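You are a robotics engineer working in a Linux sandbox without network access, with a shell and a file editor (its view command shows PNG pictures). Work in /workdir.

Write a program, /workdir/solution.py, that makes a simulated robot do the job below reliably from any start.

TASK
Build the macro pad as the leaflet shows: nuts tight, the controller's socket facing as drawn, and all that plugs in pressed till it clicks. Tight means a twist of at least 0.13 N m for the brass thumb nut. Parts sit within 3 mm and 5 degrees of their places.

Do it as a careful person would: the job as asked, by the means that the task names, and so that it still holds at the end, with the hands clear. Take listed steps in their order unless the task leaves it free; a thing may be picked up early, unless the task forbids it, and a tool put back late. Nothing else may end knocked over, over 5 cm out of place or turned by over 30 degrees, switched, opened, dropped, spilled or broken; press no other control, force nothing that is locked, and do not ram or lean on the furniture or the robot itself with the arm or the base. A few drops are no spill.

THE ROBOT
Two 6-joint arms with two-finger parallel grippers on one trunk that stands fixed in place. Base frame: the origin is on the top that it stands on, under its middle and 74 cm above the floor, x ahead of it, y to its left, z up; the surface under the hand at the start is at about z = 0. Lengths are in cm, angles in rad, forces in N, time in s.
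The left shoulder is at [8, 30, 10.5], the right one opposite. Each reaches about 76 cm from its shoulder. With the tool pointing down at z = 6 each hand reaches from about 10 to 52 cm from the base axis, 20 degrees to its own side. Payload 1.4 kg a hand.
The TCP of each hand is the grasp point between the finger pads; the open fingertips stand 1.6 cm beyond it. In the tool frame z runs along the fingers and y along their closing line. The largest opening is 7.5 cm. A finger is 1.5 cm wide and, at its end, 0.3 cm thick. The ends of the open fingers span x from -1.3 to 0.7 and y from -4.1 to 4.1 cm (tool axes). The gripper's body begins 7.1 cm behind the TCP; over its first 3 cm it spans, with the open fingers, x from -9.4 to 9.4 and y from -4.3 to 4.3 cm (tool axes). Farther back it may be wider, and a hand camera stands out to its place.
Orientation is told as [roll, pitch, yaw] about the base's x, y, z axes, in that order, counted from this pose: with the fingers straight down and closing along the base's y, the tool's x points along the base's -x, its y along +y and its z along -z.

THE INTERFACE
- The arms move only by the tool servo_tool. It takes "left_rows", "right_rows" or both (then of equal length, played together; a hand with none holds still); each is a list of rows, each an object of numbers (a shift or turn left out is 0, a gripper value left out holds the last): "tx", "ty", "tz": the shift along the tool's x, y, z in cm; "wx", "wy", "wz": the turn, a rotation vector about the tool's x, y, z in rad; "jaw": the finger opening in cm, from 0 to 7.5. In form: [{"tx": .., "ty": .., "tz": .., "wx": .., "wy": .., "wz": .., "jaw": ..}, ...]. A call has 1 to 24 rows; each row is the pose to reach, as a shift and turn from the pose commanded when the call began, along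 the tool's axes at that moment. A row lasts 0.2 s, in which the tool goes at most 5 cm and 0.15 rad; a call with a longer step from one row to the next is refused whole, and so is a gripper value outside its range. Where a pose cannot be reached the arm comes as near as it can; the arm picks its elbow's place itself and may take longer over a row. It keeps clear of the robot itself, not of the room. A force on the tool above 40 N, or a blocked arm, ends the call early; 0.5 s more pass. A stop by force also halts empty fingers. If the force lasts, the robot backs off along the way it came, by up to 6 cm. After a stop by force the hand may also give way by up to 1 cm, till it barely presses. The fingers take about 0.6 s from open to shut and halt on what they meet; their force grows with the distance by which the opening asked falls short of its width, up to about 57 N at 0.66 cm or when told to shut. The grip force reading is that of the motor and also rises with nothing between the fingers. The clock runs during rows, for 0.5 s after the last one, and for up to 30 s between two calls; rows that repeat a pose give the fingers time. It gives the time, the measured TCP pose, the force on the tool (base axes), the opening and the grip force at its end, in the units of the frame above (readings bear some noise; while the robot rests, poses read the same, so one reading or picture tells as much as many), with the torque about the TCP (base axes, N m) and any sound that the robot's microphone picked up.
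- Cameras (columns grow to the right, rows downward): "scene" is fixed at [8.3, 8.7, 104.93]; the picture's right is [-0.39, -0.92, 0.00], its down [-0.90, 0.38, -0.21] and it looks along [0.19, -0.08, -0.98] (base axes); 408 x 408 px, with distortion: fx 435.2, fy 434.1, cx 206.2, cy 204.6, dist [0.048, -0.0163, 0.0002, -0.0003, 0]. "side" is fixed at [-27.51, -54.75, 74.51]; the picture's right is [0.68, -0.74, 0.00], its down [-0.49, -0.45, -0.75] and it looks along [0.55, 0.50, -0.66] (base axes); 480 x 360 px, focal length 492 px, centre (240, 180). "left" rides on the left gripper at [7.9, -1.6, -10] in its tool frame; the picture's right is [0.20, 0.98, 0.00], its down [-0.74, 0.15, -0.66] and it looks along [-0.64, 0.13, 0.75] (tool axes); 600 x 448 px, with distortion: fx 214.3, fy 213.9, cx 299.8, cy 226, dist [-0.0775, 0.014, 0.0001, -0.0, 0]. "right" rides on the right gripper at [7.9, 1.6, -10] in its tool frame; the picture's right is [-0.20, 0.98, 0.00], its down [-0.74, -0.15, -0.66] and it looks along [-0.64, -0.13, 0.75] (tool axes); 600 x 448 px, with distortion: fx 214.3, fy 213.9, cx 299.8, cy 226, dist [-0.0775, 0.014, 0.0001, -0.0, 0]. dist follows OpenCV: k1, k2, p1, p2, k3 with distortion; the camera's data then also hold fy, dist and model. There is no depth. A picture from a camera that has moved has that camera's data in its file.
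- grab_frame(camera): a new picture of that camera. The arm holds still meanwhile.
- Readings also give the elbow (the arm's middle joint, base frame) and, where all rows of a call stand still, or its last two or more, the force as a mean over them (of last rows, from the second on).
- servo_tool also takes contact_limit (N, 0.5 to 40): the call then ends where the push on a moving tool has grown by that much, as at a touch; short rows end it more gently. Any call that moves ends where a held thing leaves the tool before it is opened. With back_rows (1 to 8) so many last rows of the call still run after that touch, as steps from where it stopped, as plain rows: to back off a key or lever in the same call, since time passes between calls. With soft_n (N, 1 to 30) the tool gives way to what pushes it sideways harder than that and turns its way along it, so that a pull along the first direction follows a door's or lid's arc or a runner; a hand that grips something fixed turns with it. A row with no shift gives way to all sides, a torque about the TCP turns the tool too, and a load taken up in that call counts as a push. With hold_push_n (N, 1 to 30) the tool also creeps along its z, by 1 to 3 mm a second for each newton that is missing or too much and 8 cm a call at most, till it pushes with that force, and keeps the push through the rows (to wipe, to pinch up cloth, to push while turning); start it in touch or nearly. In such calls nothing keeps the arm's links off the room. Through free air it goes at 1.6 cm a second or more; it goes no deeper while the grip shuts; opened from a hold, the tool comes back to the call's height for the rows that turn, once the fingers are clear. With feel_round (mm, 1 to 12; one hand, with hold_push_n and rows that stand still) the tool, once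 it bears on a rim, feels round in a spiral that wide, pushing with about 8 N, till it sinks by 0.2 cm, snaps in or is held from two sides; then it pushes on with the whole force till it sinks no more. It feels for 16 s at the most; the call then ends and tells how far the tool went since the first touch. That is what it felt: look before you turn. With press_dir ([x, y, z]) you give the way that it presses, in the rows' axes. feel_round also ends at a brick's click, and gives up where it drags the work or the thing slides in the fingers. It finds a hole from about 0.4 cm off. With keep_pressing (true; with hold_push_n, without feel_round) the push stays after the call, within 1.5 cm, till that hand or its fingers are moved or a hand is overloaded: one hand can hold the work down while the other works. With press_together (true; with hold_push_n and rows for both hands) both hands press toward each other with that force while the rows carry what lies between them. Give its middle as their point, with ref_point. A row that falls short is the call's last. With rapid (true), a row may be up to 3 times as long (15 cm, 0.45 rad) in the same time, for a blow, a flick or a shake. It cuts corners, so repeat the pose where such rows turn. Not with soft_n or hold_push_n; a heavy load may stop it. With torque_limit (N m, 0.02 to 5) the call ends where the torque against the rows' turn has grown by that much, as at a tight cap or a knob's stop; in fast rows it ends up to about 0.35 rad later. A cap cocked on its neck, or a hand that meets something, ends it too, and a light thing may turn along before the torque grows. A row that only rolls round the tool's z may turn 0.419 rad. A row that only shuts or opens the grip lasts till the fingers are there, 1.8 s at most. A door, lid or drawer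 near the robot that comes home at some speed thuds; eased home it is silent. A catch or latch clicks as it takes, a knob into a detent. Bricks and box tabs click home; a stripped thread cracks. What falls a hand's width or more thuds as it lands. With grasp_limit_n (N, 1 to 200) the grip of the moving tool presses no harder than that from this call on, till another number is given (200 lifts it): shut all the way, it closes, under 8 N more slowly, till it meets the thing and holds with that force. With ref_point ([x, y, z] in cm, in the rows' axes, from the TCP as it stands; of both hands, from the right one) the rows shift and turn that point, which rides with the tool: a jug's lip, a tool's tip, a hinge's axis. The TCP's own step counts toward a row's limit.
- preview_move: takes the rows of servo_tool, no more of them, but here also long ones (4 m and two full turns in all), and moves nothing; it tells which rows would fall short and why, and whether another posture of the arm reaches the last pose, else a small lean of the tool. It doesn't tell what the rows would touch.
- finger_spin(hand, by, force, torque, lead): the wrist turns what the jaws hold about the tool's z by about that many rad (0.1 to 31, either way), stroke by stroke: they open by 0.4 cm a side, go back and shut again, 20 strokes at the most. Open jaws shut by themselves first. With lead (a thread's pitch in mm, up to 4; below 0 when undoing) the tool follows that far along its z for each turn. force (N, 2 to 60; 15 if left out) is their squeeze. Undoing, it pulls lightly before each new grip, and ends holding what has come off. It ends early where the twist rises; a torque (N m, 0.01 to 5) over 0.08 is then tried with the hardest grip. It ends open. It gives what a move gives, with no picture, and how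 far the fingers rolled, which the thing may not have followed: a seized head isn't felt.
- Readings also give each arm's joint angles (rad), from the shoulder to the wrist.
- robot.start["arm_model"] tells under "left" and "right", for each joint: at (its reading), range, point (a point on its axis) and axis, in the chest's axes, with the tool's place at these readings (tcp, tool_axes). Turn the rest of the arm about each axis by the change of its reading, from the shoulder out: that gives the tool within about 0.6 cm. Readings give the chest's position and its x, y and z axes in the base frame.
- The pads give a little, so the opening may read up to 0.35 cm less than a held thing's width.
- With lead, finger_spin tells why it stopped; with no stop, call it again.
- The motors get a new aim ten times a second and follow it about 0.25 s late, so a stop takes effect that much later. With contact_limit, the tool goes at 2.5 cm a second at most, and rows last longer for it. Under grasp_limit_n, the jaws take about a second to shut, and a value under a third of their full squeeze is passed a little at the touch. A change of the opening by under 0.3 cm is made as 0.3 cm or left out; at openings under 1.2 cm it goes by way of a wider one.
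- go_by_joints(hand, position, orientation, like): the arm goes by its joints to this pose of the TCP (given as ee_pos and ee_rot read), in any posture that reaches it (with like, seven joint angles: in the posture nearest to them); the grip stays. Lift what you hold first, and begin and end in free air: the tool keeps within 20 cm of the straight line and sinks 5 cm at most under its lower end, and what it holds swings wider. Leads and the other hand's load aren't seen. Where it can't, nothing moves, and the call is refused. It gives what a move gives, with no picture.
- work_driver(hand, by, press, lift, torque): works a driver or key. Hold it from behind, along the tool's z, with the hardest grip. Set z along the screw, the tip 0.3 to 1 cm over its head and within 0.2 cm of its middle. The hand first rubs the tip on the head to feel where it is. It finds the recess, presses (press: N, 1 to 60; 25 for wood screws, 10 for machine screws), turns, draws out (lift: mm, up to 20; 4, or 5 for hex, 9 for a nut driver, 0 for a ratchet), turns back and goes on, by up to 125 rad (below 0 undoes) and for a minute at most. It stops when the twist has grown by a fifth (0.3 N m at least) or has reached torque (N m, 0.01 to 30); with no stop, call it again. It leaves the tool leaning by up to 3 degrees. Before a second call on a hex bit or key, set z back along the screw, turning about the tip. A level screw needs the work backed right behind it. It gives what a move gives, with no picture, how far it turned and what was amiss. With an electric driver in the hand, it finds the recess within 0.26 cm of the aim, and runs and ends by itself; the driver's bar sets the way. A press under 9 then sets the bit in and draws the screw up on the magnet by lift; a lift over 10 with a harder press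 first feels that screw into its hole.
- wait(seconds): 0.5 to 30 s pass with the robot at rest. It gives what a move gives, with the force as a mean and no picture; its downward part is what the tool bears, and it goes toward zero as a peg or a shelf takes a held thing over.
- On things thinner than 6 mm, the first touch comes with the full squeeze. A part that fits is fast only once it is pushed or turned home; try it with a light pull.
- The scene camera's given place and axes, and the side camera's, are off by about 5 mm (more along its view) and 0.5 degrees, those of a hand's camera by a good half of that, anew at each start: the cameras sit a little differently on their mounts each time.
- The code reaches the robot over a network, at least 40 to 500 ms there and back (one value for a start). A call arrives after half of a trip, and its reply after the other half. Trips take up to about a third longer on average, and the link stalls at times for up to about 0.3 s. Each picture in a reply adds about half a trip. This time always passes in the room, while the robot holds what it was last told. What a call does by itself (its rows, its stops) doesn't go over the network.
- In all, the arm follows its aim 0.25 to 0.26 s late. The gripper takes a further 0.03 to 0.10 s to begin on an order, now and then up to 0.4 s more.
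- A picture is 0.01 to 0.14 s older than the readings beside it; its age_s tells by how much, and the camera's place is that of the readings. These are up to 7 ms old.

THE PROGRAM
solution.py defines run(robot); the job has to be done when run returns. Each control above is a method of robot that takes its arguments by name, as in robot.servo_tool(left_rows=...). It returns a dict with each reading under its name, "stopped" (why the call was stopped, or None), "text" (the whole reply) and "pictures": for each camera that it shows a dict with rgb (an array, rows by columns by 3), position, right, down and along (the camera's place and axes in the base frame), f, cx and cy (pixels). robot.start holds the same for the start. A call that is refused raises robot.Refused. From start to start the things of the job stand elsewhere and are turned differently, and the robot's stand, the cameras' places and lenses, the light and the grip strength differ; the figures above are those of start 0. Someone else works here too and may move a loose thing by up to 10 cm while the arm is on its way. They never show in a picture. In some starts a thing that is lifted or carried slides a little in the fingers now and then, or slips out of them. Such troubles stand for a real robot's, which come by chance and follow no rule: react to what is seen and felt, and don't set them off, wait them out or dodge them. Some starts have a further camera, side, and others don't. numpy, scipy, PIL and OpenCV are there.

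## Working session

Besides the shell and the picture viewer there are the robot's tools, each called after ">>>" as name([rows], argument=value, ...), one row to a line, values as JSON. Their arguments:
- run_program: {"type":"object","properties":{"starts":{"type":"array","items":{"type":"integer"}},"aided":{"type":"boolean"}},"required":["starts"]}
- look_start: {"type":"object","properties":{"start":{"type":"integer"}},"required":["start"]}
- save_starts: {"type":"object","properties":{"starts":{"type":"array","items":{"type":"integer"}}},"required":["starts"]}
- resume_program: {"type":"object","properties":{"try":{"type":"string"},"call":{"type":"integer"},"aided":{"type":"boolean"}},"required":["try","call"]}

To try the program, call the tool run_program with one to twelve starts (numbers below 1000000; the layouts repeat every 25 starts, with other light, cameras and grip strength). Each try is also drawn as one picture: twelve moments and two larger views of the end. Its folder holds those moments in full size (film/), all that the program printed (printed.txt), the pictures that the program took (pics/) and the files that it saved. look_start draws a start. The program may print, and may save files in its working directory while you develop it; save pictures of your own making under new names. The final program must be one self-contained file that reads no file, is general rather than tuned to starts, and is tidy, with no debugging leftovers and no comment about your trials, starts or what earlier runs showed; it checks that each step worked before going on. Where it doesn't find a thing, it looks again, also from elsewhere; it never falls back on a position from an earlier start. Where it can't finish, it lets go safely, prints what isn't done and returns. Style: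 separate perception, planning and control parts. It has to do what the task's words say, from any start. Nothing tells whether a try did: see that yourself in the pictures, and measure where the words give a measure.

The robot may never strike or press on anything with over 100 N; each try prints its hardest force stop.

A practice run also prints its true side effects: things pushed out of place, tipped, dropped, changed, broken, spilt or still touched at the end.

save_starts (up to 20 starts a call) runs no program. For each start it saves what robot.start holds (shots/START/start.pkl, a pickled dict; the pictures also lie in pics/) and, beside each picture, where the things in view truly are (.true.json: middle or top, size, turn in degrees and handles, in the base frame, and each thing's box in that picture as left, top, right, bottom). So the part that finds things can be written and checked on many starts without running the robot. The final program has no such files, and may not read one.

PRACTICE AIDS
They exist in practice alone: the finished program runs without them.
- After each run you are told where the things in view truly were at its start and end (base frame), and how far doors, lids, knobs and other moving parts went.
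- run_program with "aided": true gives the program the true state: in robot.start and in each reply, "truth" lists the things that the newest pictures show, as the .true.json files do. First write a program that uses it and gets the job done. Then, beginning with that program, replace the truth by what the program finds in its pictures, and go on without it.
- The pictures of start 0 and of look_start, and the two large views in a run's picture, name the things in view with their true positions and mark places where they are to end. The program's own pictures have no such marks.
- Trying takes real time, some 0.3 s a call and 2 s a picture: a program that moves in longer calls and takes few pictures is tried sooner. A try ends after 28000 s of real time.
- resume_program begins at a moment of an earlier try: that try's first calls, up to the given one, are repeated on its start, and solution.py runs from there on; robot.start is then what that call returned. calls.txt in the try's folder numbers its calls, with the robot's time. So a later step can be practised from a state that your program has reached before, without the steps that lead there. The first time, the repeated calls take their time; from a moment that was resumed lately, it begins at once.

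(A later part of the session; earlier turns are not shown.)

```bash
cd /workdir; cat src/60_arm.py src/65_handler.py
```

```text
# ================================================================ control: one arm

ROW_KEYS = ("tx", "ty", "tz", "wx", "wy", "wz")


class Trouble(Exception):
    """A step did not work."""


class NoWay(Trouble):
    """A hand can't get to a pose."""


class Arm:
    """One arm, moved to true poses of its hand."""

    def __init__(self, robot, side):
        self.robot, self.side = robot, side
        self.body = Body(side, robot.start)
        self.other = None
        self.thing = self.grasp = self.held = None      # what it holds, how, and that thing's pose in the hand's frame
        self.clicks = 0                                 # how many have been heard during its moves
        self.table_colour = TABLE_RGB
        self._note(robot.start)

    def _note(self, reply):
        self.reading, self.opening = read_pose(reply, self.side), reply[self.side + "_width"]
        self.squeeze = reply[self.side + "_finger_force"]

    @property
    def hand(self):
        return self.body.hand(self.reading)

    @property
    def load(self):
        return carry_balls(self.held, self.thing.balls) if self.thing else NO_LOAD

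    def grips(self):
        """Whether the fingers stand as far apart as they do on the thing of its grasp."""
        return abs(self.opening - self.grasp.width) < 0.25

    def balls(self):
        joints = self.body.joints(self.reading)
        return np.vstack([self.body.arm_balls(joints), self.body.hand_balls(joints),
                          carry_balls(self.hand, finger_balls(self.opening))])

    def view_of(self, picture):
        balls = np.vstack([self.body.arm_balls(self.body.joints(self.reading)), self.other.balls(), MAST])
        view = View(picture, self.body, self.reading, self.opening, balls, self.table_colour)
        self.table_colour = view.table
        return view

    def look(self):
        return self.view_of(self.robot.grab_frame(camera=self.side)["pictures"][self.side])

    def play(self, rows, **options):
        """Plays rows; True if a limit on the torque ended them."""
        try:
            reply = self.robot.servo_tool(**{self.side + "_rows": rows}, **options)
        except self.robot.Refused as refusal:
            raise Trouble(f"a move was refused: {refusal}")
        self._note(reply)
        self.clicks += any("heard" in line and ("snap" in line or "click" in line) for line in reply["text"].splitlines())
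        if self.thing and not self.grips():
            raise Trouble(f"the {self.thing.name} has slipped")
        if "leant" in reply["text"]:
            raise Trouble("the arm has met something")
        if reply["stopped"] and not ("torque_limit" in options and "torque" in reply["stopped"]):
            raise Trouble(reply["stopped"])
        return bool(reply["stopped"])

    def _row(self, reading, jaw):
        row = dict(zip(ROW_KEYS, twist_of(inverse(self.reading) @ reading).tolist()))
        return row if jaw is None else dict(row, jaw=float(jaw))

    def follow(self, hands, jaw=None, stride=4.2, **options):
        """Moves the hand through these poses; the fingers go to the jaw once it has reached the first."""
        steps, last = [], self.reading
        for index, goal in enumerate(map(self.body.reading_for, hands)):
            gap = twist_of(inverse(last) @ goal)
            count = math.ceil(max(norm(gap[:3]) / stride, norm(gap[3:]) / 0.146, 0.5))
            steps += [(blend(last, goal, (i + 1) / count), jaw if index else None) for i in range(count)]
            last = goal
        while steps:
            gap = twist_of(inverse(self.reading) @ steps[0][0])
            count = math.ceil(max(norm(gap[:3]) / 4.9, norm(gap[3:]) / 0.148))
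            steps[:0] = [(blend(self.reading, steps[0][0], i / count), None) for i in range(1, count)]
            count = next((i for i, (step, _) in enumerate(steps[:24]) if norm(turn_vector(inverse(self.reading) @ step)) > 3.0), 24)
            batch, steps = steps[:count], steps[count:]
            self.play([self._row(*step) for step in batch], **options)
            if norm(self.reading[:3, 3] - batch[-1][0][:3, 3]) > 4:
                raise Trouble("the arm did not get there")

    def miss(self, hand, lever=3.0):
        """How far the hand is from a pose, counting a turn by what it does at the lever's end."""
        gap = twist_of(inverse(self.hand) @ hand)
        return math.hypot(norm(gap[:3]), lever * norm(gap[3:]))

    def settle(self, hand, within=0.12, lever=3.0, tries=3):
        """Corrects the hand's pose till it is near enough."""
        for _ in range(tries):
            if self.miss(hand, lever) > within:
                self.follow([hand], stride=1.5)

    def set_jaw(self, opening, **options):
        self.play([{"jaw": float(opening)}], **options)

    def press(self, force):
        """Goes straight down till the hand pushes with this force."""
        self.play([{}] * 4, hold_push_n=force, press_dir=(-self.hand[2, :3]).tolist())

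    def nudge(self, shifts):
        """Shifts the hand's aim, one row for each shift (base axes, all from the present aim)."""
        self.play([dict(zip(ROW_KEYS, (self.hand[:3, :3].T @ shift).tolist())) for shift in np.array(shifts, float)])

    def twirl(self, place, yaw, jaw, step, **options):
        """Sets the fingers, then turns the upright hand at a place to a yaw; True if a limit on the torque ended that."""
        start = hand_yaw(self.hand)
        turn = wrapped(yaw - start)
        hands = [tool_pose(place, start + turn * share) for share in np.linspace(0, 1, math.ceil(abs(turn) / step) + 1)[1:]]
        pause = [] if jaw is None else [{"jaw": jaw}] * 3
        return self.play(pause + [self._row(self.body.reading_for(hand), None) for hand in hands], **options)


# ================================================================ control: finding, taking and carrying

HOVER = 6.5      # the grasp point's height for a close look at a small part


class Handler:
    """Finds things, takes them and puts them down."""

    def __init__(self, robot):
        self.right, self.left = self.arms = Arm(robot, "right"), Arm(robot, "left")
        self.right.other, self.left.other = self.left, self.right
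        self.scene = Scene([arm.body for arm in self.arms])
        self.room = Room(self.scene)
        self.planner = Planner(self.room, [arm.body for arm in self.arms])
        self.first_views = [arm.view_of(robot.start["pictures"][arm.side]) for arm in self.arms]
        self.lens = self.first_views[0].lens
        self.tours = itertools.count()

    def arm_with(self, body):
        return next(arm for arm in self.arms if arm.body is body)

    def travel(self, arm, goal, jaw=None):
        way = route(self.room, arm.body, arm.hand, goal, max(arm.opening, jaw or 0), arm.load, arm.other.balls())
        if way is None:
            raise NoWay("there is no clear way")
        arm.follow(way, jaw)

    def park(self, arm):
        hand = self.room.parking(arm.body)
        if arm.miss(hand) > 4:
            self.travel(arm, hand, WIDE_OPEN)

    def look(self, arm):
        """A new view, from which the scene and the pose of what the hand holds are brought up to date."""
        view = arm.look()
        if arm.thing:
            seen = in_hand(view, arm.thing, view.hand @ arm.held)
            view.shows_load = seen is not None
            if view.shows_load:
                arm.held = inverse(view.hand) @ seen
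            view.mask_solid(carry(view.hand @ arm.held, arm.thing.corners))
        self.scene.add(view)
        return view

    def tour(self, look, near=None, views=()):
        """Views of the kit's part of the table, or of what is near a place, taken with both hands in turn."""
        survey, views = Survey(self.room, self.lens, next(self.tours), near), list(views)
        for view in views:
            survey.add(view)
        for arm, most in ((self.left, 5), (self.right, 11)):
            if survey.concerns(arm.body):
                if arm is self.right or not views:
                    self.park(arm.other)
                for _ in range(most):
                    way = survey.next_way(arm.body, arm.hand, arm.other.balls())
                    if way is None:
                        break
                    arm.follow(way, WIDE_OPEN)
                    views.append(look(arm))
                    survey.add(views[-1])
        return views

    def survey(self):
        """The first look round, which also calibrates the arms."""
        def look(arm):
            views.append(arm.look())
            self.scene.table_end = table_end(views) + doubt
            return views[-1]

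        views, doubt = list(self.first_views), 2.5
        self.scene.table_end = table_end(views) + doubt
        self.scene.calibrate(self.tour(look, views=views))

    def locate(self, thing):
        """A thing's pose; if that is not known, the thing is sought, first near where it was."""
        scene, near = self.scene, self.scene.last_seen.get(thing)
        if scene.whereabouts(thing) is None and near is not None:
            scene.search(thing, scene.views[-1:], near)
            if scene.whereabouts(thing) is None:
                scene.search(thing, self.tour(self.look, near), near)
        if scene.whereabouts(thing) is None:
            scene.search(thing, self.tour(self.look), None)
        if scene.whereabouts(thing) is None:
            raise Trouble(f"the {thing.name} is not to be seen")
        return scene.whereabouts(thing)

    def close_on(self, arm, thing, frame, grasp):
        """Brings the open fingers down round a thing and shuts them."""
        hand, near = (frame @ shifted(z=height) @ grasp.hand for height in (0, 0.7 if grasp.first is not grasp else 1.4))
        arm.follow([near], stride=2.0)
        arm.settle(near, 0.1)
        if arm.miss(near) > 0.5:
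            raise Trouble(f"the hand does not get to the {thing.name}")
        if abs(arm.opening - grasp.opening) > 0.3:
            arm.set_jaw(grasp.opening)
        arm.grasp = grasp
        arm.follow([hand], stride=0.7)
        if arm.hand[2, 3] > hand[2, 3] + 0.6:
            raise Trouble(f"something beside the {thing.name} is in the fingers' way")
        arm.settle(hand, 0.09, tries=2)
        if grasp.touching:
            arm.press(2)
        arm.set_jaw(0, grasp_limit_n=grasp.force)
        if not arm.grips():
            raise Trouble(f"the fingers have missed the {thing.name}")
        held = inverse(grasp.hand)
        held[[0, 2], 3] = (inverse(arm.hand) @ frame)[[0, 2], 3]
        return held

    def take(self, thing, frame, move):
        """Takes a thing as a move says; gives the arm, or None if the thing is not as the move supposed."""
        arm, grasp = self.arm_with(move.body), move.grasp
        self.park(arm.other)
        hand, opening = frame @ grasp.hand, grasp.first.opening
        try:
            self.travel(arm, self.room.above(arm.body, hand, CRUISE if thing in LAYERS else HOVER, opening), opening)
        except NoWay:
            self.planner.tried += [hand, hand]
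            return None
        frame = self.scene.confirm(thing, frame, self.look(arm))
        if frame is None:
            return None
        self.planner.tried.append(frame @ grasp.hand)
        arm.grasp = grasp.first
        arm.follow([frame @ shifted(z=2.6) @ grasp.first.hand], stride=2.5)
        held = self.close_on(arm, thing, frame, grasp.first)
        if grasp.first is not grasp:
            frame = levelled(arm.hand @ held, 0)
            arm.set_jaw(opening, grasp_limit_n=HARDEST)
            held = self.close_on(arm, thing, frame, grasp)
        arm.thing, arm.held = thing, held
        self.scene.lose(thing, frame)
        arm.follow([shifted(z=height) @ arm.hand for height in (0.6, 1.6, 3.4)], stride=1.0)
        self.look(arm)
        return arm

    def let_go(self, arm):
        """Opens the fingers and draws the hand straight up."""
        grasp, arm.thing = arm.grasp, None
        if arm.opening < grasp.opening - 0.1 or arm.squeeze > 3:
            arm.set_jaw(min(max(grasp.opening, arm.opening + 0.5), WIDE_OPEN), grasp_limit_n=HARDEST)
        arm.grasp, clear = None, shifted(z=2.5) @ arm.hand
        arm.follow([clear, self.room.above(arm.body, clear, HOVER, arm.opening)], stride=2.0)

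    def put_down(self, arm, place):
        thing, hand = arm.thing, place @ inverse(arm.held)
        self.planner.shunned.append(hand)
        self.travel(arm, shifted(z=3.5) @ hand)
        arm.settle(shifted(z=1.6) @ hand, 0.3, 9.0)
        arm.follow([shifted(z=0.3) @ hand], stride=0.7)
        arm.press(2)
        self.planner.shunned.pop()
        self.scene.expect(thing, levelled(arm.hand @ arm.held, place[2, 3]))
        self.let_go(arm)

    def put_aside(self, thing, frame, move):
        if move is None:
            raise Trouble(f"there is no way to move the {thing.name}")
        arm = self.take(thing, frame, move)
        if arm:
            self.put_down(arm, move.target)

    def uncover(self, thing):
        """A thing's pose, once no loose plate lies on it."""
        for _ in range(4):
            frame, cover = self.locate(thing), self.scene.lying_on(thing) if thing in LAYERS else None
            if cover is None:
                return frame
            frame = self.uncover(cover)
            self.put_aside(cover, frame, self.planner.clearing(cover, frame))
        raise Trouble(f"the {thing.name} is covered")

    def fetch(self, thing, landings):
        """Takes a thing so that it can go to one of its landings, by way of the table if need be; gives arm and landing."""
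        for _ in range(6):
            frame = self.uncover(thing)
            move, final = self.planner.next_move(thing, frame, landings)
            arm = self.take(thing, frame, move) if final else self.put_aside(thing, frame, move)
            if arm:
                return arm, move.target
        raise Trouble(f"the {thing.name} could not be taken")

    def recover(self):
        """Leaves both hands empty and clear of the table, whatever they were doing."""
        for arm in self.arms:
            if arm.thing and arm.grips():
                frame, hold = arm.hand @ arm.held, copy.copy(arm.grasp)
                hold.hand = inverse(arm.held)
                move = self.planner.onto_table(arm.thing, frame, [Move(0, arm.body, hold, None)], lambda place: True)
                self.put_down(arm, move.target if move else self.scene.last_seen[arm.thing])
            elif arm.grasp:
                if arm.thing:
                    self.scene.last_seen[arm.thing] = arm.hand @ arm.held
                self.let_go(arm)
                self.look(arm)
```

```bash
cd /workdir; cat src/70_job.py devtail.py
```

```text
# ================================================================ control: the job

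TOUCH = 4.0                          # N with which a part is set on its seat
SINK = 0.5                           # how far below a seat's rim the hand aims, to rest on it as lightly
PLUG_FORCES = (14.0, 22.0, 30.0)
SPIN_JAW, NUT_TIPS = 1.4, 2.6        # the fingers' opening for running a nut down, and their ends' height meanwhile
SNUG, TIGHT = 0.08, 0.21             # N m
ATTEMPTS = 5


class Fitter:
    """Feels a small part that an arm holds into its seat."""

    def __init__(self, handler, arm, seat, target):
        self.handler, self.arm, self.seat, self.target = handler, arm, seat, target
        self.pad, self.clicks = handler.scene.pad, arm.clicks

    def offset(self):
        """Where the part is from its seat, in the pad's axes."""
        return carry(inverse(self.pad), (self.arm.hand @ self.arm.held)[:3, 3]) - self.seat.place

    def hand_at(self, across, height):
        return self.pad @ shifted(*across, height) @ self.target @ inverse(self.arm.held)

    def clicked(self):
        return self.arm.clicks > self.clicks

    def sunk(self):
        return self.clicked() or self.offset()[2] < self.seat.rim - min(0.6 * self.seat.drop, 0.28)

    def touch_rim(self, across):
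        """Sets the part down a little beside its seat, where its height is known, and so finds how it lies in the hand."""
        arm, seat = self.arm, self.seat
        clear = PAD_TOP + 0.7 - seat.place[2]
        self.handler.travel(arm, self.hand_at(across, clear))
        self.pad = see_pad(self.handler.scene, self.handler.look(arm))
        arm.settle(self.hand_at(across, clear - 0.5), 0.1)
        arm.follow([self.hand_at(across, seat.rim + 0.3)], stride=0.7)
        arm.press(TOUCH)
        view = self.handler.look(arm)
        self.pad = see_pad(self.handler.scene, view)
        error = self.offset()[2] - seat.rim
        if not (seat.drop > 0.5 and error < -0.35):
            ray = arm.held[:3, 3] - arm.body.camera_in_hand()[:3, 3]
            arm.held = shifted(*ray * error / ray[2]) @ arm.held

    def seek(self, search, hops):
        """Hops about the seat till the part sinks into it; False if it does not."""
        arm, lift = self.arm, 0.4 + min(self.seat.drop, 0.6)
        aim, lags = np.zeros(2), []      # how far the hand's aim has been shifted, and how the part stood from that
        for _ in range(hops):
            if self.sunk():
                break
            search.missed(self.offset()[:2])
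            lags.append(self.offset()[:2] - aim)
            shift = search.best() - np.mean(lags[1:][-3:] or lags, 0) - aim
            aim, across = aim + shift, self.pad[:2, :2] @ shift
            arm.nudge([(0, 0, SINK + lift)] + [(*across, z) for z in (SINK + lift, SINK + lift - 0.1, SINK, SINK / 2, 0, 0)])
            if self.seat.part is KNOB and not self.sunk():
                arm.nudge(list(disc(0.45, 0)[::3]) + [(0, 0, 0)])
        return self.sunk()

    def press_home(self):
        """Presses till the part clicks; False if it does not."""
        for force in PLUG_FORCES:
            if not self.clicked():
                self.arm.press(force)
        self.arm.press(1)
        return self.clicked()


def see_pad(scene, view, strictly=False):
    """The pad's frame as a view shows it; strictly, None unless the view shows it well."""
    pad, good = scene.pad_in(view)
    if pad is None:
        raise Trouble("the pad is not where it was")
    return pad if good or not strictly else None


class Builder:
    """The leaflet's steps."""

    def __init__(self, robot):
        self.handler = Handler(robot)
        self.scene, self.planner = self.handler.scene, self.handler.planner
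        self.finds = collections.defaultdict(list)      # layer: how far from their places its seats were found

    def steps(self):
        steps = [("look round", self.handler.survey, ()), ("set up the base", self.set_up_base, ())]
        steps += [(f"lay the {plate.name}", self.lay, (plate,)) for plate in LAYERS[1:]]
        steps.append(("look for the small parts", self.take_stock, ()))
        for which, seat in zip(("first", "second"), NUT_SEATS):
            steps += [(f"start the {which} nut", self.start_nut, (seat,)), (f"tighten the {which} nut", self.tighten, (seat,))]
        return steps + [(f"plug in the {seat.part.name}", self.plug, (seat,)) for seat in PLUG_SEATS]

    def pad(self):
        self.handler.locate(self.scene.top)
        return self.scene.pad

    def set_up_base(self):
        """Leaves the base where it stands if the hands can work there, and moves it if not."""
        for _ in range(4):
            base = self.handler.uncover(BASE)
            move = self.planner.resiting(base)
            if move is None:
                return self.scene.note_top(BASE, base, self.planner.pad_on(base))
            self.handler.put_aside(BASE, base, move)
            self.handler.look(self.handler.arm_with(move.body))
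        raise Trouble("there is no place for the base")

    def take_stock(self):
        self.scene.take_stock(self.handler.tour(self.handler.look))

    def look_past(self, arm, target):
        """The pad's frame, seen from beside it, since the plate in the hand would hide it."""
        hand = self.scene.pad @ target @ inverse(arm.held)
        for spot in self.planner.viewpoints(arm.body, self.handler.lens, arm.opening, arm.thing, arm.held, hand)[:3]:
            self.handler.travel(arm, spot)
            pad = see_pad(self.scene, self.handler.look(arm), strictly=True)
            if pad is not None:
                return pad
        self.scene.lose(self.scene.top, self.scene.marks[self.scene.top].frame)
        raise Trouble("the pad is not to be seen past the plate")

    def is_threaded(self, arm):
        """Whether a view shows both holes of the plate in the hand below the posts' tops."""
        view = self.handler.look(arm)
        holes = carry(view.hand @ arm.held, [(u, 0, -arm.thing.thickness) for u in (-POST_U, POST_U)])
        return view.shows_load and holes[:, 2].max() < POST_TOP - 0.35

    def thread(self, arm, target, across):
        """Lowers the plate in the hand over the posts; gives the pad's frame, or None if the plate stays on top of them."""
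        plate, pad = arm.thing, self.look_past(arm, target)
        hand = pad @ shifted(*across, POST_TOP - LAYER_TOP[plate] + plate.thickness) @ target @ inverse(arm.held)
        arm.follow([raised(arm.body, hand, 7.5), shifted(z=1.0) @ hand], stride=2.0)
        arm.settle(shifted(z=0.6) @ hand, 0.12, 9.0)
        arm.follow([shifted(z=-SINK) @ hand], stride=0.4)
        for turn in (1, -1):
            if arm.hand[2, 3] > hand[2, 3] - 0.25:
                arm.nudge(spiral(0.18, 0.45, 3 * turn))
        if arm.hand[2, 3] < hand[2, 3] - 0.15:
            arm.nudge([(0, 0, -0.2), (0, 0, -0.4)])
            for _ in range(2):
                if self.is_threaded(arm):
                    return pad
                arm.nudge(spiral(0.2, 0.5, 3))
        arm.follow([shifted(z=2.0) @ arm.hand], stride=1.0)
        return None

    def lower(self, plate):
        """Fetches a plate and lets it down over the posts; False if it is not seen to lie flat there."""
        arm, target = self.handler.fetch(plate, self.planner.stack_landings(plate, self.pad()))
        for across in ((0, 0), (0, 0), (0.2, 0), (-0.2, 0), (0, 0.2), (0, -0.2)):
            pad = self.thread(arm, target, across)
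            if pad is not None or norm(turn_vector(arm.grasp.hand @ arm.held)) > 0.2:
                break
        if pad is None:
            raise Trouble(f"the {plate.name} does not go over the posts")
        tips = carry(arm.hand, fingertips(arm.opening))[:, 2].min()
        room = min(tips - LAYER_TOP[self.scene.top], (arm.hand @ arm.held)[2, 3] - LAYER_TOP[plate]) - 0.1
        if room > 0.15:
            arm.follow([shifted(z=-room) @ arm.hand], stride=0.5)
        self.scene.last_seen[plate] = pad @ target
        self.handler.let_go(arm)
        return self.scene.note_laid(plate, pad @ target, pad, self.handler.look(arm))

    def lay(self, plate):
        pad, frame = self.pad(), self.handler.locate(plate)
        home = turned_like(plate, pad @ shifted(z=LAYER_TOP[plate]), frame)
        if lies_at(frame, home):
            self.scene.note_top(plate, frame, pad)
        elif not self.lower(plate):
            raise Trouble(f"the {plate.name} does not lie flat on the stack")

    def insert(self, seat, finish):
        """Brings a part into the mouth of its seat, and has the work finished from there."""
        arm, target = self.handler.fetch(seat.part, self.planner.seat_landings(seat, self.pad()))
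        fitter, finds = Fitter(self.handler, arm, seat, target), self.finds[seat.layer]
        middle = np.sum(finds + [(0, 0)], 0) / (len(finds) + 1)
        for side in (1, -1, 1):
            fitter.touch_rim(middle + [0, 0.35 * side])
            if fitter.seek(SeatSearch(middle), 14):
                found = fitter.offset()[:2]
                if finish(fitter):
                    finds.append(found)
                    return self.handler.let_go(arm)
        raise Trouble(f"the {seat.part.name} does not go into its seat")

    def plug(self, seat):
        self.insert(seat, Fitter.press_home)

    def start_nut(self, seat):
        def screw_on(fitter):
            arm = fitter.arm
            low, _ = self.planner.stroke(arm.body, seat, fitter.pad)
            arm.press(TOUCH)
            arm.twirl(arm.hand[:3, 3], low, None, 0.14, hold_push_n=TOUCH)
            return True

        self.insert(seat, screw_on)

    def reach_nut(self, arm, seat, yaw):
        """Sets the open fingers round a nut on its post; gives the grasp point's place."""
        tips = [seat.place[0], 0, NUT_TIPS + FINGERTIP]
        self.handler.travel(arm, tool_pose(carry(self.scene.pad, tips) + 2.2 * UP, yaw), NUT_OPENING)
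        place = carry(see_pad(self.scene, self.handler.look(arm)), tips)
        arm.settle(tool_pose(place + 1.7 * UP, yaw), 0.15)
        arm.follow([tool_pose(place, yaw)], stride=0.7)
        return place

    def tighten(self, seat):
        """Runs a nut down in quick strokes, then pulls it tight in slow ones with the hardest grip."""
        pad = self.pad()
        arm = min(self.handler.arms, key=lambda arm: min(self.planner.approaches(arm.body, seat, pad), default=(math.inf,))[0]
                  + 0.02 * distance(arm.hand, pad))
        low, high = self.planner.stroke(arm.body, seat, pad)
        self.handler.park(arm.other)
        snug, pulls = False, 0
        for stroke in range(int(75 / (high - low))):
            if stroke % 6 == 0:
                place = self.reach_nut(arm, seat, high)
            arm.settle(tool_pose(place, high), tries=2)
            if snug:
                arm.set_jaw(0)
                snug = arm.twirl(arm.hand[:3, 3], high - 1.1, None, 0.05, torque_limit=TIGHT)
                pulls = pulls + 1 if snug else 0
            else:
                snug = arm.twirl(place, low, SPIN_JAW, 0.36, rapid=True, torque_limit=SNUG)
            arm.set_jaw(NUT_OPENING)
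            if pulls == 2:
                return arm.follow([shifted(z=2.5) @ arm.hand])
            arm.twirl(place, high, None, 0.36, rapid=True)
        raise Trouble("the nut does not get tight")

    def attempt(self, step, arguments):
        """Does a step, clearing up and trying again after a trouble; gives the last trouble if it never works."""
        trouble = None
        for _ in range(ATTEMPTS):
            try:
                self.handler.recover()
                step(*arguments)
                return None
            except Trouble as latest:
                trouble = latest
        return trouble

    def withdraw(self):
        for arm in self.handler.arms:
            self.handler.park(arm)


def run(robot):
    builder = Builder(robot)
    steps = builder.steps()
    for index, (name, step, arguments) in enumerate(steps):
        trouble = builder.attempt(step, arguments)
        if trouble:
            print(f"Could not {name}: {trouble}.")
            print("Not done:", "; ".join(name for name, _, _ in steps[index:]))
            break
    else:
        print("The macro pad is built.")
    trouble = builder.attempt(builder.withdraw, ())
    if trouble:
        print(f"Could not withdraw the hands: {trouble}.")

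# ------------------------------------------------ development wrappers (not part of the final program)
import pickle, time, traceback, os, json, gzip, copy
np.set_printoptions(suppress=True, linewidth=200, precision=2, floatmode='maxprec')
OPT = dict(limit=1e9, stop_on_trouble=False, last_step=None, resume=None)
#OPTIONS
class D: t0 = time.time(); t = 0; calls = 0; truth = []; reply = {}; log = open('log.txt', 'w', buffering=1); step = 0; B = None; recs = open('recs.pkl', 'wb')
class Enough(BaseException): pass
def P(*a): print(f"{D.t:6.1f} c{D.calls}", *a, file=D.log)
def deg(t): return t * [1, 1, 1, 57.3, 57.3, 57.3]
def show(f): return f"{f[:3,3]} y{np.degrees(yaw_of(f)):.0f} t{np.degrees(tilt_of(f)):.1f}"
TN = {'base': 'macro pad base', 'circuit board': 'green circuit board', 'spacer': 'white spacer', 'switch plate': 'macro pad switch plate', 'top frame': 'orange top frame', 'controller': 'blue controller board'}
def true_of(thing, near):
    n = TN.get(thing.name, thing.name.replace(' switch', ' key switch'))
    c = [t for t in D.truth if n in t['name']]
    if not c: return 'true ?'
    t = min(c, key=lambda t: norm(np.array(t['centre']) - near[:3, 3]))
    mid = (thing.corners[:, 2].min() * (thing in LAYERS) + max(thing.relief(np.zeros(3), 20), 1.5 * ('switch' in thing.name and thing not in LAYERS), 1.2 * (thing is CONTROLLER))) / 2
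    d = np.array(t['centre']) - carry(near, [0, 0, mid])
    return f"true-bel {d} dy{wrapped(t['yaw'] - np.degrees(yaw_of(near)), 360 / (thing.turns or 3600)):.0f} tilt{t['tilt']}"
NAMED = {t.name: t for t in LAYERS + PARTS}
class Pk(pickle.Pickler):
    def persistent_id(self, o):
        if isinstance(o, (Plate, Part)): return o.name
        if isinstance(o, Spy): return 'robot'
    def reducer_override(self, o):
        if isinstance(o, View):
            d = {k: v for k, v in vars(o).items() if k not in ('rgb', 'tones', 'clearance')}
            if 'raw' in d and all(o is not v for v in D.B.scene.views[-1:]): d['ground'] = o.ground; d.pop('raw'); d.pop('free')
            return View.__new__, (View,), d
        return NotImplemented
def checkpoint(name):
    with gzip.open(name + '.pkl.gz', 'wb', 1) as f: Pk(f).dump(D.B)
def load_checkpoint(path, robot):
    class U(pickle.Unpickler):
        def persistent_load(self, k): return robot if k == 'robot' else NAMED[k]
        def find_class(self, m, n): return globals()[n] if n.split('.')[0] in globals() and isinstance(globals().get(n), type) else super().find_class(m, n)
    return U(gzip.open(path)).load()
class Spy:
    def __init__(s, r): s.r, s.start, s.Refused = r, r.start, r.Refused
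    def __getattr__(s, name):
        def call(**k):
            if time.time() - D.t0 > OPT['limit'] or os.path.exists('/workdir/tmp/stop'): raise Enough()
            r = getattr(s.r, name)(**k); D.calls += 1; D.t = r.get('t', D.t); D.truth = r.get('truth') or D.truth
            if name != 'grab_frame':
                D.reply = r; x = [l for l in r['text'].split('\n') if l and not l.startswith(('left', 'right', 'chest', 't:', 'stops so far'))]
                if x: P('   !', x)
            return r
        return call
def wrap(owner, name):
    def deco(f):
        old = owner[name] if isinstance(owner, dict) else getattr(owner, name)
        new = lambda *a, **k: f(old, *a, **k)
        owner.__setitem__(name, new) if isinstance(owner, dict) else setattr(owner, name, new)
    return deco
G = globals()
def feel(arm): return f"w{arm.opening} gf{D.reply.get(arm.side+'_finger_force')} F{D.reply.get(arm.side+'_contact_force')}"
@wrap(Trouble, '__init__')
def _(old, self, *a):
    old(self, *a); P('TROUBLE', *a, [f.name for f in traceback.extract_stack() if f.name not in ('_', '<lambda>', 'run')][-5:])
    for arm in D.B.handler.arms:
        if arm.thing: P('   held', show(arm.hand @ arm.held), true_of(arm.thing, arm.hand @ arm.held), feel(arm))
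        elif arm.grasp: P('   fingers', show(arm.hand), feel(arm))
    if OPT['stop_on_trouble']: raise Enough()
@wrap(Arm, 'look')
def _(old, arm):
    v = old(arm); S = D.B.scene
    pickle.dump(dict(call=D.calls, side=arm.side, reading=arm.reading, opening=arm.opening, errors=arm.body.errors.copy(), mount=arm.body.mount, balls=v.robot_balls, table=v.table,
                     thing=arm.thing and arm.thing.name, held=arm.held, top=S.top and S.top.name, pad=S.pad if S.top in S.marks else None, truth=D.truth, step=D.step,
                     where=[f.name for f in traceback.extract_stack() if f.name not in ('_', '<lambda>', 'look')][-1]), D.recs); D.recs.flush()
    return v
@wrap(Handler, 'tour')
def _(old, *a, **k):
    v = old(*a, **k); P('tour', len(v), 'views'); return v
@wrap(Scene, 'take_stock')
def _(old, S, views):
    old(S, views); P('table', S.table_end, round(S.kit_end), 'leaflet', S.leaflets[S.leaflets[:, 1] < S.kit_end, 0].min())
    P('plates', *[f"{p.name[:4]} {show(m.frame)} n{len(m.sightings)};" for p, m in S.marks.items()])
    P('finds', *[f"{f.part.name} {f.score:.2f} {f.frame[:2,3].round(0)};" for f in S.finds])
@wrap(Scene, 'search')
def _(old, S, thing, views, near):
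    old(S, thing, views, near); f = S.whereabouts(thing); P('search', thing.name, len(views), 'views:', None if f is None else show(f) + ' ' + true_of(thing, f))
@wrap(Scene, 'confirm')
def _(old, S, thing, frame, view):
    f = old(S, thing, frame, view)
    P('  confirm', 'NO ' + true_of(thing, frame) if f is None else f"{deg(twist_of(inverse(frame) @ f))} {true_of(thing, f)}", [round(x.score, 2) for x in S.finds if x.part is thing]); return f
@wrap(Handler, 'take')
def _(old, H, thing, frame, m):
    g = m.grasp; P('take', thing.name, show(frame), m.body.side, f"cost {m.cost:.1f} yaw {np.degrees(g.yaw):.0f} at {g.hand[:3,3]} pitch {np.degrees(math.acos(min(-g.hand[2,2],1))):.0f} fit={g.fitting} touch={g.touching}")
    arm = old(H, thing, frame, m)
    if arm: P('  taken', feel(arm), 'held', deg(twist_of(g.hand @ arm.held)), true_of(thing, arm.hand @ arm.held))
    return arm
@wrap(Handler, 'put_down')
def _(old, H, arm, place):
    t = arm.thing; P('put', t.name, show(place)); old(H, arm, place); f = H.scene.marks[t].frame if t in LAYERS else H.scene.finds[-1].frame; P('  put', show(f), true_of(t, f))
@wrap(Fit, '__init__')
def _(old, f, *a):
    old(f, *a); D.fit = f
@wrap(G, 'in_hand')
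def _(old, view, thing, guess):
    r = old(view, thing, guess); f = D.fit; P('  in hand', 'ok' if r is not None else 'NO', f"{f.agreeing}/{f.shown}", deg(twist_of(view.hand) * 0 + np.r_[view.hand[:3, :3].T @ (f.frame - guess)[:3, 3], view.hand[:3, :3].T @ turn_vector(f.frame @ inverse(guess))]), true_of(thing, guess if r is None else r)); return r
@wrap(Scene, 'pad_in')
def _(old, S, view):
    was = S.pad; r = old(S, view); f = D.fit; P('  pad', f"{f.agreeing}/{f.shown} good={f.good}", 'NO' if r[0] is None else deg(twist_of(inverse(was) @ r[0]))[[0, 1, 2, 5]]); return r
@wrap(Scene, 'note_laid')
def _(old, S, plate, frame, pad, view):
    r = old(S, plate, frame, pad, view); f = D.fit; P('  laid', r, f"{f.agreeing}/{f.shown}", deg(twist_of(inverse(frame) @ f.frame)), true_of(plate, frame)); return r
@wrap(Builder, 'thread')
def _(old, B, arm, target, across):
    r = old(B, arm, target, across); P('  thread', r is not None, across, deg(twist_of(inverse(B.scene.pad @ target) @ arm.hand @ arm.held)), feel(arm)); return r
@wrap(Fitter, 'touch_rim')
def _(old, F, across):
    h = F.arm.held; old(F, across); P('  rim', F.offset(), 'held moved', (F.arm.held - h)[:3, 3], feel(F.arm), true_of(F.seat.part, F.arm.hand @ F.arm.held), f"yaw {np.degrees(wrapped(hand_yaw(F.arm.hand) - yaw_of(F.pad))):.0f}")
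@wrap(Fitter, 'seek')
def _(old, F, search, hops):
    D.hops = []; D.F = F; r = old(F, search, hops); D.F = None; P('  seek', r, len(D.hops), *D.hops); return r
@wrap(Arm, 'nudge')
def _(old, arm, s):
    old(arm, s)
    if getattr(D, 'F', None): D.hops.append(D.F.offset())
    elif arm.thing in LAYERS and len(s) > 20: P('  wiggle', deg(twist_of(inverse(D.B.scene.pad @ shifted(z=POST_TOP + arm.thing.thickness)) @ arm.hand @ arm.held)), feel(arm))
@wrap(Handler, 'close_on')
def _(old, H, arm, thing, frame, grasp):
    r = old(H, arm, thing, frame, grasp)
    if thing is CONTROLLER: P('  closed', feel(arm), deg(twist_of(inverse(frame @ grasp.hand) @ arm.hand)))
    return r
@wrap(Fitter, 'press_home')
def _(old, F):
    r = old(F); P('  home', r, F.offset(), feel(F.arm), true_of(F.seat.part, F.arm.hand @ F.arm.held)); return r
@wrap(Arm, 'twirl')
def _(old, arm, place, yaw, jaw, step, **k):
    y = hand_yaw(arm.hand); r = old(arm, place, yaw, jaw, step, **k)
    if k != {'rapid': True}:
        n = sorted((t for t in D.truth if 'nut' in t['name']), key=lambda t: norm(np.array(t['centre']) - place))[:1]
        P('  twirl', r, k.get('torque_limit'), f"{wrapped(hand_yaw(arm.hand) - y):.2f}", arm.hand[:3, 3] - place, feel(arm), 'Tz', D.reply[arm.side + '_torque'][2], [(t['centre'][2], t['yaw']) for t in n])
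    return r
def run(robot):
    spy = Spy(robot); first = 0
    try:
        if OPT['resume']:
            D.B = B = load_checkpoint(OPT['resume'], spy); first = int(OPT['resume'].split('step')[-1][:2]); r = spy.wait(seconds=.5)
            for arm in B.handler.arms: arm._note(r)
        else: D.B = B = Builder(spy)
        for D.step, (name, step, args) in list(enumerate(B.steps()))[first:]:
            P(f"===== {D.step} {name} (real {time.time() - D.t0:.0f} s, cpu {time.process_time():.0f})")
            if D.step in OPT.get('skip', ()): continue
            if D.step: checkpoint(f'step{D.step:02}')
            if B.attempt(step, args): 
                P('GAVE UP'); print('gave up', name)
                if D.step < 8 or not OPT.get('go_on'): break
            if D.step == OPT['last_step']: break
        else: P('DONE'); print('done')
        B.attempt(B.withdraw, ())
    except Enough: P('ENOUGH'); checkpoint('last')
    except Exception: P('EXCEPTION', traceback.format_exc()); print('exception'); checkpoint('last')
    P(f"end real {time.time() - D.t0:.0f} s")
def restore(robot, run, step):
    spy = Spy(robot); D.B = B = load_checkpoint(f'/workdir/runs/{run}/step{step:02}.pkl.gz' if step != 'last' else f'/workdir/runs/{run}/last.pkl.gz', spy); r = spy.wait(seconds=.5)
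    for arm in B.handler.arms: arm._note(r)
    return B
```

```bash
cd /workdir; cat src/40_scene.py; cat tplan.py
```

```text
# ================================================================ perception: the whole table

ON_PAD = np.array([0.2, 0.2, 0.05, 0.003, 0.003, 0.01])      # how far the pad may be from where it was last seen


def table_end(views):
    """The y at which the table ends on the right, as far as the right hand has seen it."""
    grid = Grid(1.0, (0, 48), (-110, -28))
    rgb, worth = mosaic([view for view in views if view.body.side == "right"], grid, 0.0)
    seen = worth > 0.8
    share = (table_like(tones(rgb)) & seen).sum(0) / np.maximum(seen.sum(0), 8)
    bare = np.convolve(share, np.ones(3) / 3, "same") < 0.15
    return float(grid.y[0, np.nonzero(bare[:-1])[0].max(initial=0)] + 2)


def lies_at(frame, place):
    """Whether a plate seen at this pose lies flat at that place."""
    gap = twist_of(inverse(place) @ frame)
    return norm(gap[:2]) < 0.4 and gap[2] < 0.3 and norm(gap[3:]) < 0.04


class Scene:
    """All that the views have told about the table."""

    def __init__(self, bodies):
        self.atlas = Atlas(bodies)
        self.views = []              # those that tell where the table is bare
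        self.marks = {}              # plate: Landmark, for the plates that lie open to view
        self.finds = []              # what looks like loose small parts
        self.last_seen = {}          # thing: pose, for things that are lost
        self.refuted = collections.defaultdict(list)      # plate: poses at which a close look did not show it
        self.top = None              # the pad's highest layer so far
        self.pad_in_top = None       # the pad's frame, whose origin is the middle of its foot, in that layer's
        self.table_end = -40.0       # y of the table's right edge; other furniture stands beyond it
        self.kit_end = 40.0          # y beyond which things belong to another job
        self.leaflets = np.array([(47.0, y) for y in range(-100, 60, 2)])      # points along the leaflets' feet

    @property
    def pad(self):
        return levelled(self.marks[self.top].frame @ self.pad_in_top, 0)

    def in_kit(self, x, y, slack=0.0):
        return (x > -3) & (x < 62) & (y > self.table_end) & (y < self.kit_end + slack)

    def calibrate(self, views):
        """Finds the arms' errors and the plates in the views of a first survey."""
        self.views, self.atlas.views = list(views), list(views)
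        for body in self.atlas.bodies:
            body.mount = shifted(*camera_shift([view for view in views if view.body is body])) @ body.mount
        for view in views:
            view.update()
            view.mask_robot()
        self.atlas.settle_ties(tie_points(views))
        self.table_end = table_end(views)
        for _ in range(2):
            for plate in (TOP_FRAME, SWITCH_PLATE, BOARD, SPACER, CORK, BASE):
                if plate not in self.marks or not self.marks[plate].sightings:
                    self.marks.pop(plate, None)
                    self.find_plate(plate, views)
                if plate is TOP_FRAME and plate in self.marks:
                    self.kit_end = self.marks[plate].frame[1, 3] + 14
            for plate, mark in self.marks.items():
                sightings = [Sighting(view, plate, mark.frame, 0.3) for view in best_views(views, mark.frame, 12)]
                mark.sightings = [sighting for sighting in sightings if sighting.good]
            self.atlas.settle(4)
        self.take_stock(views)

    def take_stock(self, views):
        """Finds the small parts and the leaflets in the views of a whole survey."""
        self.views, self.finds = list(views), []
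        self.find_parts(PARTS, views)
        grid = Grid(1.0, (43, 64), (self.table_end + 2, 50))
        points = grid.points(0.3)
        blocked = (~self.vacant(points) & (self.heights(points, 1.0) == 0)).astype(np.uint8)
        blocked = cv2.morphologyEx(blocked, cv2.MORPH_CLOSE, np.ones((3, 3)))
        blocked = cv2.morphologyEx(blocked, cv2.MORPH_OPEN, np.ones((9, 15)))
        blocked[-1] = 1
        self.leaflets = np.c_[grid.x[blocked.argmax(0), 0] - 1.0, grid.y[0]]

    def find_plate(self, plate, views, slack=0.0):
        known = [(other, mark.frame) for other, mark in self.marks.items()]
        frame = find_plate(views, plate, lambda x, y: self.in_kit(x, y, slack) & (x < 54), known, self.refuted[plate],
                           plate in self.last_seen)
        if frame is not None:
            self.note(plate, turned_like(plate, frame, self.last_seen[plate]) if plate in self.last_seen else frame)

    def find_parts(self, parts, views, near=None):
        def allowed(x, y):
            return self.in_kit(x, y) if near is None else self.in_kit(x, y, 10) & (np.hypot(x - near[0, 3], y - near[1, 3]) < 14)

        for view in views:
            self.mask_pad(view)
        fresh = find_parts(views, sorted({part.shades[0] for part in parts} | ({"black"} if DISPLAY in parts else set())), allowed)
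        self.finds = fresh + [old for old in self.finds if all(distance(old.frame, new.frame) > 1.4 for new in fresh)]

    def search(self, thing, views, near):
        """Looks for a lost thing in these views, near a place or everywhere."""
        if thing in LAYERS:
            self.find_plate(thing, views, 10.0)
        else:
            self.find_parts((thing,), views, near)

    def note(self, plate, frame):
        """Takes a plate as a landmark from now on."""
        heights = (plate.thickness,) if plate is BASE else (plate.thickness, STICK_TOP + plate.thickness)
        self.marks[plate] = Landmark(frame, (LAYER_TOP[plate],) if plate is self.top else heights)
        self.atlas.landmarks.append(self.marks[plate])

    def note_top(self, plate, frame, pad):
        """Takes a plate as the pad's highest layer."""
        self.marks.pop(self.top, None)
        self.top, self.pad_in_top = plate, inverse(levelled(frame, LAYER_TOP[plate])) @ pad
        self.note(plate, frame)

    def note_laid(self, plate, frame, pad, view):
        """Takes a plate as the pad's highest layer if the view shows it at this pose; False if it does not."""
        sighting = Sighting(view, plate, frame, 0.3)
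        if not sighting.good or not lies_at(sighting.frame, frame):
            return False
        seen = levelled(sighting.frame, frame[2, 3])
        self.note_top(plate, seen, blend(pad, seen @ inverse(frame) @ pad, 0.5))
        return True

    def expect(self, thing, frame):
        """Notes that a thing has been put at this pose."""
        if thing in LAYERS:
            self.note(thing, frame)
        else:
            self.finds.append(Find(thing, 1.0, frame))

    def lose(self, thing, frame):
        """Forgets that a thing is at this pose."""
        self.last_seen[thing] = frame
        self.marks.pop(thing, None)
        self.finds = [find for find in self.finds if find.part is not thing or distance(find.frame, frame) > 1.4]

    def whereabouts(self, thing):
        """A thing's pose; None if it is not known."""
        if thing in LAYERS:
            return self.marks[thing].frame if thing in self.marks else None
        finds = [find for find in self.finds if find.part is thing]
        return max(finds, key=lambda find: find.score).frame if finds else None

    def confirm(self, thing, frame, view):
        """A thing's pose as a close view shows it; None if it is not where it was thought to be."""
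        if thing in LAYERS:
            sighting = Sighting(view, thing, frame, 0.3)
            if sighting.good and (thing.turns > 1 or facing([view], thing, sighting.frame) > -0.15):
                return sighting.frame
            self.refuted[thing].append(frame)
            self.lose(thing, frame)
            return None
        self.lose(thing, frame)
        self.find_parts((thing,), [view], frame)
        near = [turned_like(thing, find.frame, frame) for find in self.finds if find.part is thing]
        return next((seen for seen in near if norm(twist_of(inverse(frame) @ seen) * [1, 1, 1, 4, 4, 4]) < 1.0), None)

    def add(self, view):
        """Takes in a new view."""
        self.views.append(view)
        self.atlas.views.append(view)
        for plate, mark in self.marks.items():
            if best_views([view], mark.frame, 1):
                sighting = Sighting(view, plate, mark.frame, 0.2)
                if sighting.good:
                    mark.sightings.append(sighting)
        self.atlas.settle(1)
        for old in self.atlas.views[-20:-1]:
            old.forget()
        for old in self.atlas.views[:-20]:
            old.retire()

    def pad_in(self, view):
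        """The pad's frame as a view shows it, and whether it shows that well; None if the pad is not where it was."""
        frame = self.marks[self.top].frame
        fit = Fit([view], self.top, frame, ON_PAD, (6, 4, 3, 2, 2))
        if fit.refuted:
            self.lose(self.top, frame)
            return None, False
        if fit.good and norm(twist_of(inverse(frame) @ fit.frame) * [1, 1, 0, 0, 0, 8]) > 0.3:
            self.note(self.top, fit.frame)
        return levelled(fit.frame, fit.frame[2, 3]) @ self.pad_in_top, fit.good

    def mask_pad(self, view):
        if self.top in self.marks:
            view.mask_solid(carry(self.pad, np.vstack([slab(HALF_LENGTH + 0.2, HALF_WIDTH + 0.2, 0, LAYER_TOP[self.top]),
                                                       slab(POST_U + 1, 1.5, PAD_TOP)])))

    def things(self):
        """Each thing whose pose is known, with that pose."""
        best = {part: sorted((find for find in self.finds if find.part is part), key=lambda find: -find.score) for part in PARTS}
        return ([(plate, mark.frame) for plate, mark in self.marks.items()]
                + [(part, find.frame) for part, finds in best.items() for find in finds[:2 if part is NUT else 1]])

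    def heights(self, points, margin, but=()):
        """How high the known things, but for these, reach within a margin of these points."""
        tops = np.zeros(points.shape[:-1])
        for thing, frame in self.things():
            if thing not in but:
                inside, above = over(thing, frame, points, margin)
                if inside.any():
                    tops = np.maximum(tops, inside * (self._pad_heights(points, margin) if thing is self.top else
                                                      points[..., 2] - above + thing.relief(carry(inverse(frame), points), margin)))
        return tops

    def _pad_heights(self, points, margin):
        local = carry(inverse(self.pad), points)
        tops = [LAYER_TOP[plate] + plate.relief(local, margin) for plate in LAYERS[:LAYERS.index(self.top) + 1]]
        return np.max(tops + [PAD_TOP * (np.abs(local[..., 1]) < 1.8 + margin) * (self.top is TOP_FRAME)], 0)

    def lying_on(self, plate):
        """The loose plate that lies on this one, if there is any."""
        points = carry(self.marks[plate].frame, [(u, v, 0) for u in np.linspace(-9.8, 9.8, 21) for v in (-2.6, 0, 2.6)])
        for other, mark in self.marks.items():
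            inside, above = over(other, mark.frame, points, 0.0)
            if other not in (plate, self.top) and inside.any() and np.median(above[inside]) < 0:
                return other
        return None

    def vacant(self, points):
        """Whether some view sees bare table through each of these points."""
        return np.any([view.ground_at(points) == BARE for view in self.views], 0)

    def occupied(self, points, thing, frame):
        """Whether some view sees something through each of these points that is not this thing."""
        seen = np.zeros(points.shape[:-1], bool)
        levels = np.linspace(0, frame[2, 3] + thing.relief(np.zeros(3), 20.0), 4)
        for view in self.views:
            eye = view.camera[:3, 3]
            own = [over(thing, frame, eye + (points - eye) * (level - eye[2]) / (points[..., 2:] - eye[2]), 0.3)[0] for level in levels]
            seen |= (view.ground_at(points) == TAKEN) & ~np.any(own, 0)
        return seen


# offline: play the whole job through the planner
from lib import *
from dev import *
import sys,time
np.set_printoptions(suppress=True,linewidth=200,precision=1)
def load(s):
    S=pickle.load(open(f'v/scene{s}.pkl','rb')); N={t.name:t for t in LAYERS+PARTS}
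    S.marks={N[p.name]:m for p,m in S.marks.items()}; S.finds=[f._replace(part=N[f.part.name]) for f in S.finds]; S.refuted.clear()
    return S
def desc(m): return f"{m.body.side[0]}{m.cost:.1f}"+(f"p{np.degrees(math.asin(-(rotation(-UP*m.grasp.yaw)@m.grasp.hand[:3,:3])[0,2])):.0f}" if abs(m.grasp.hand[2,2])<.99 else '')+('E' if m.grasp.width==1.15 else '')
def play(s):
    S=load(s); R=Room(S); P=Planner(R,S.atlas.bodies); o=[]; t0=time.time(); slow=0
    def move(thing,frame,m,tag):
        o.append(f"{tag}{desc(m)}>{m.target[:2,3].astype(int).tolist()}".replace(' ','')); S.lose(thing,frame); check(thing,frame,m,m.target); S.expect(thing,m.target); clear(thing,frame)
    cur={b:R.parking(b) for b in P.bodies}
    def check(thing,frame,m,dest):
        b=m.body; g=m.grasp; hov=R.above(b,frame@g.hand,CRUISE if thing in LAYERS else 6.5,g.first.opening)
        for x in P.bodies:
            if x is not b:
                if route(R,x,cur[x],R.parking(x),7.5,NO_LOAD,NO_LOAD) is None: o.append('NOPARK')
                cur[x]=R.parking(x)
        if route(R,b,cur[b],hov,g.first.opening,NO_LOAD,P.others[b]) is None: o.append('NOWAY1')
        held=inverse(g.hand); goal=shifted(z=3.5)@dest@g.hand
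        if thing in LAYERS and dest[2,3]>1:
            vp=P.viewpoints(b,S.views[0].lens,g.width,thing,held,dest@g.hand)
            if not vp: o.append('NOVIEW')
            else: goal=vp[0]; o.append(str((inverse(S.pad)@goal)[:2,3].round(0).astype(int).tolist()).replace(' ',''))
        if route(R,b,shifted(z=3.4)@frame@g.hand,goal,g.width,carry_balls(held,thing.balls),P.others[b]) is None: o.append('NOWAY2')
        cur[b]=R.above(b,dest@g.hand,6.5)
    def clear(thing,frame):
        if thing in LAYERS and thing is not BASE: return
        for v in S.views: fill_hull(v.ground,v.project(carry(frame,thing.corners*1.2)),1)
    def uncover(t):
        while t in LAYERS and (c:=S.lying_on(t)):
            f=S.whereabouts(c); m=P.clearing(c,f)
            if m is None: o.append('NOCLEAR'); return
            move(c,f,m,'clear-'+c.name[:4]+':')
    uncover(BASE); b=S.whereabouts(BASE); h=[P.hardship(levelled(b,0)@t) for t in (np.eye(4),HALF_TURN)]
    o.append(f"base{b[:2,3].astype(int).tolist()} h={h[0]:.1f},{h[1]:.1f}"); m=P.resiting(b)
    if m: move(BASE,b,m,'site:'); b=m.target
    S.note_top(BASE,b,P.pad_on(b)); pad=S.pad; o.append(f"({time.time()-t0:.0f}s)")
    for job in LAYERS[1:]+tuple(NUT_SEATS+PLUG_SEATS):
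        t=job if job in LAYERS else job.part; nm=t.name.split(); nm=nm[0][:3]+(nm[1][0] if len(nm)>1 else '')
        if S.whereabouts(t) is None: o.append(nm+':unseen'); continue
        uncover(t); L=P.stack_landings(t,pad) if job in LAYERS else P.seat_landings(job,pad)
        for i in range(4):
            t1=time.time(); f=S.whereabouts(t); m,final=P.next_move(t,f,L); slow=max(slow,time.time()-t1)
            if m is None: o.append(f"{nm}:NONE{f[:2,3]}"); break
            if final:
                o.append(f"{nm}:{desc(m)}"); S.lose(t,f); check(t,f,m,pad@m.target); clear(t,f)
                if job in LAYERS: S.note_top(t,pad@m.target,pad)
                break
            move(t,f,m,f"{nm}{f[:2,3].astype(int).tolist()}:")
    print(s,' '.join(o),f'{time.time()-t0:.0f}s/{slow:.0f}',flush=True)
if __name__=='__main__':
    for s in sys.argv[1:]: play(int(s))
```

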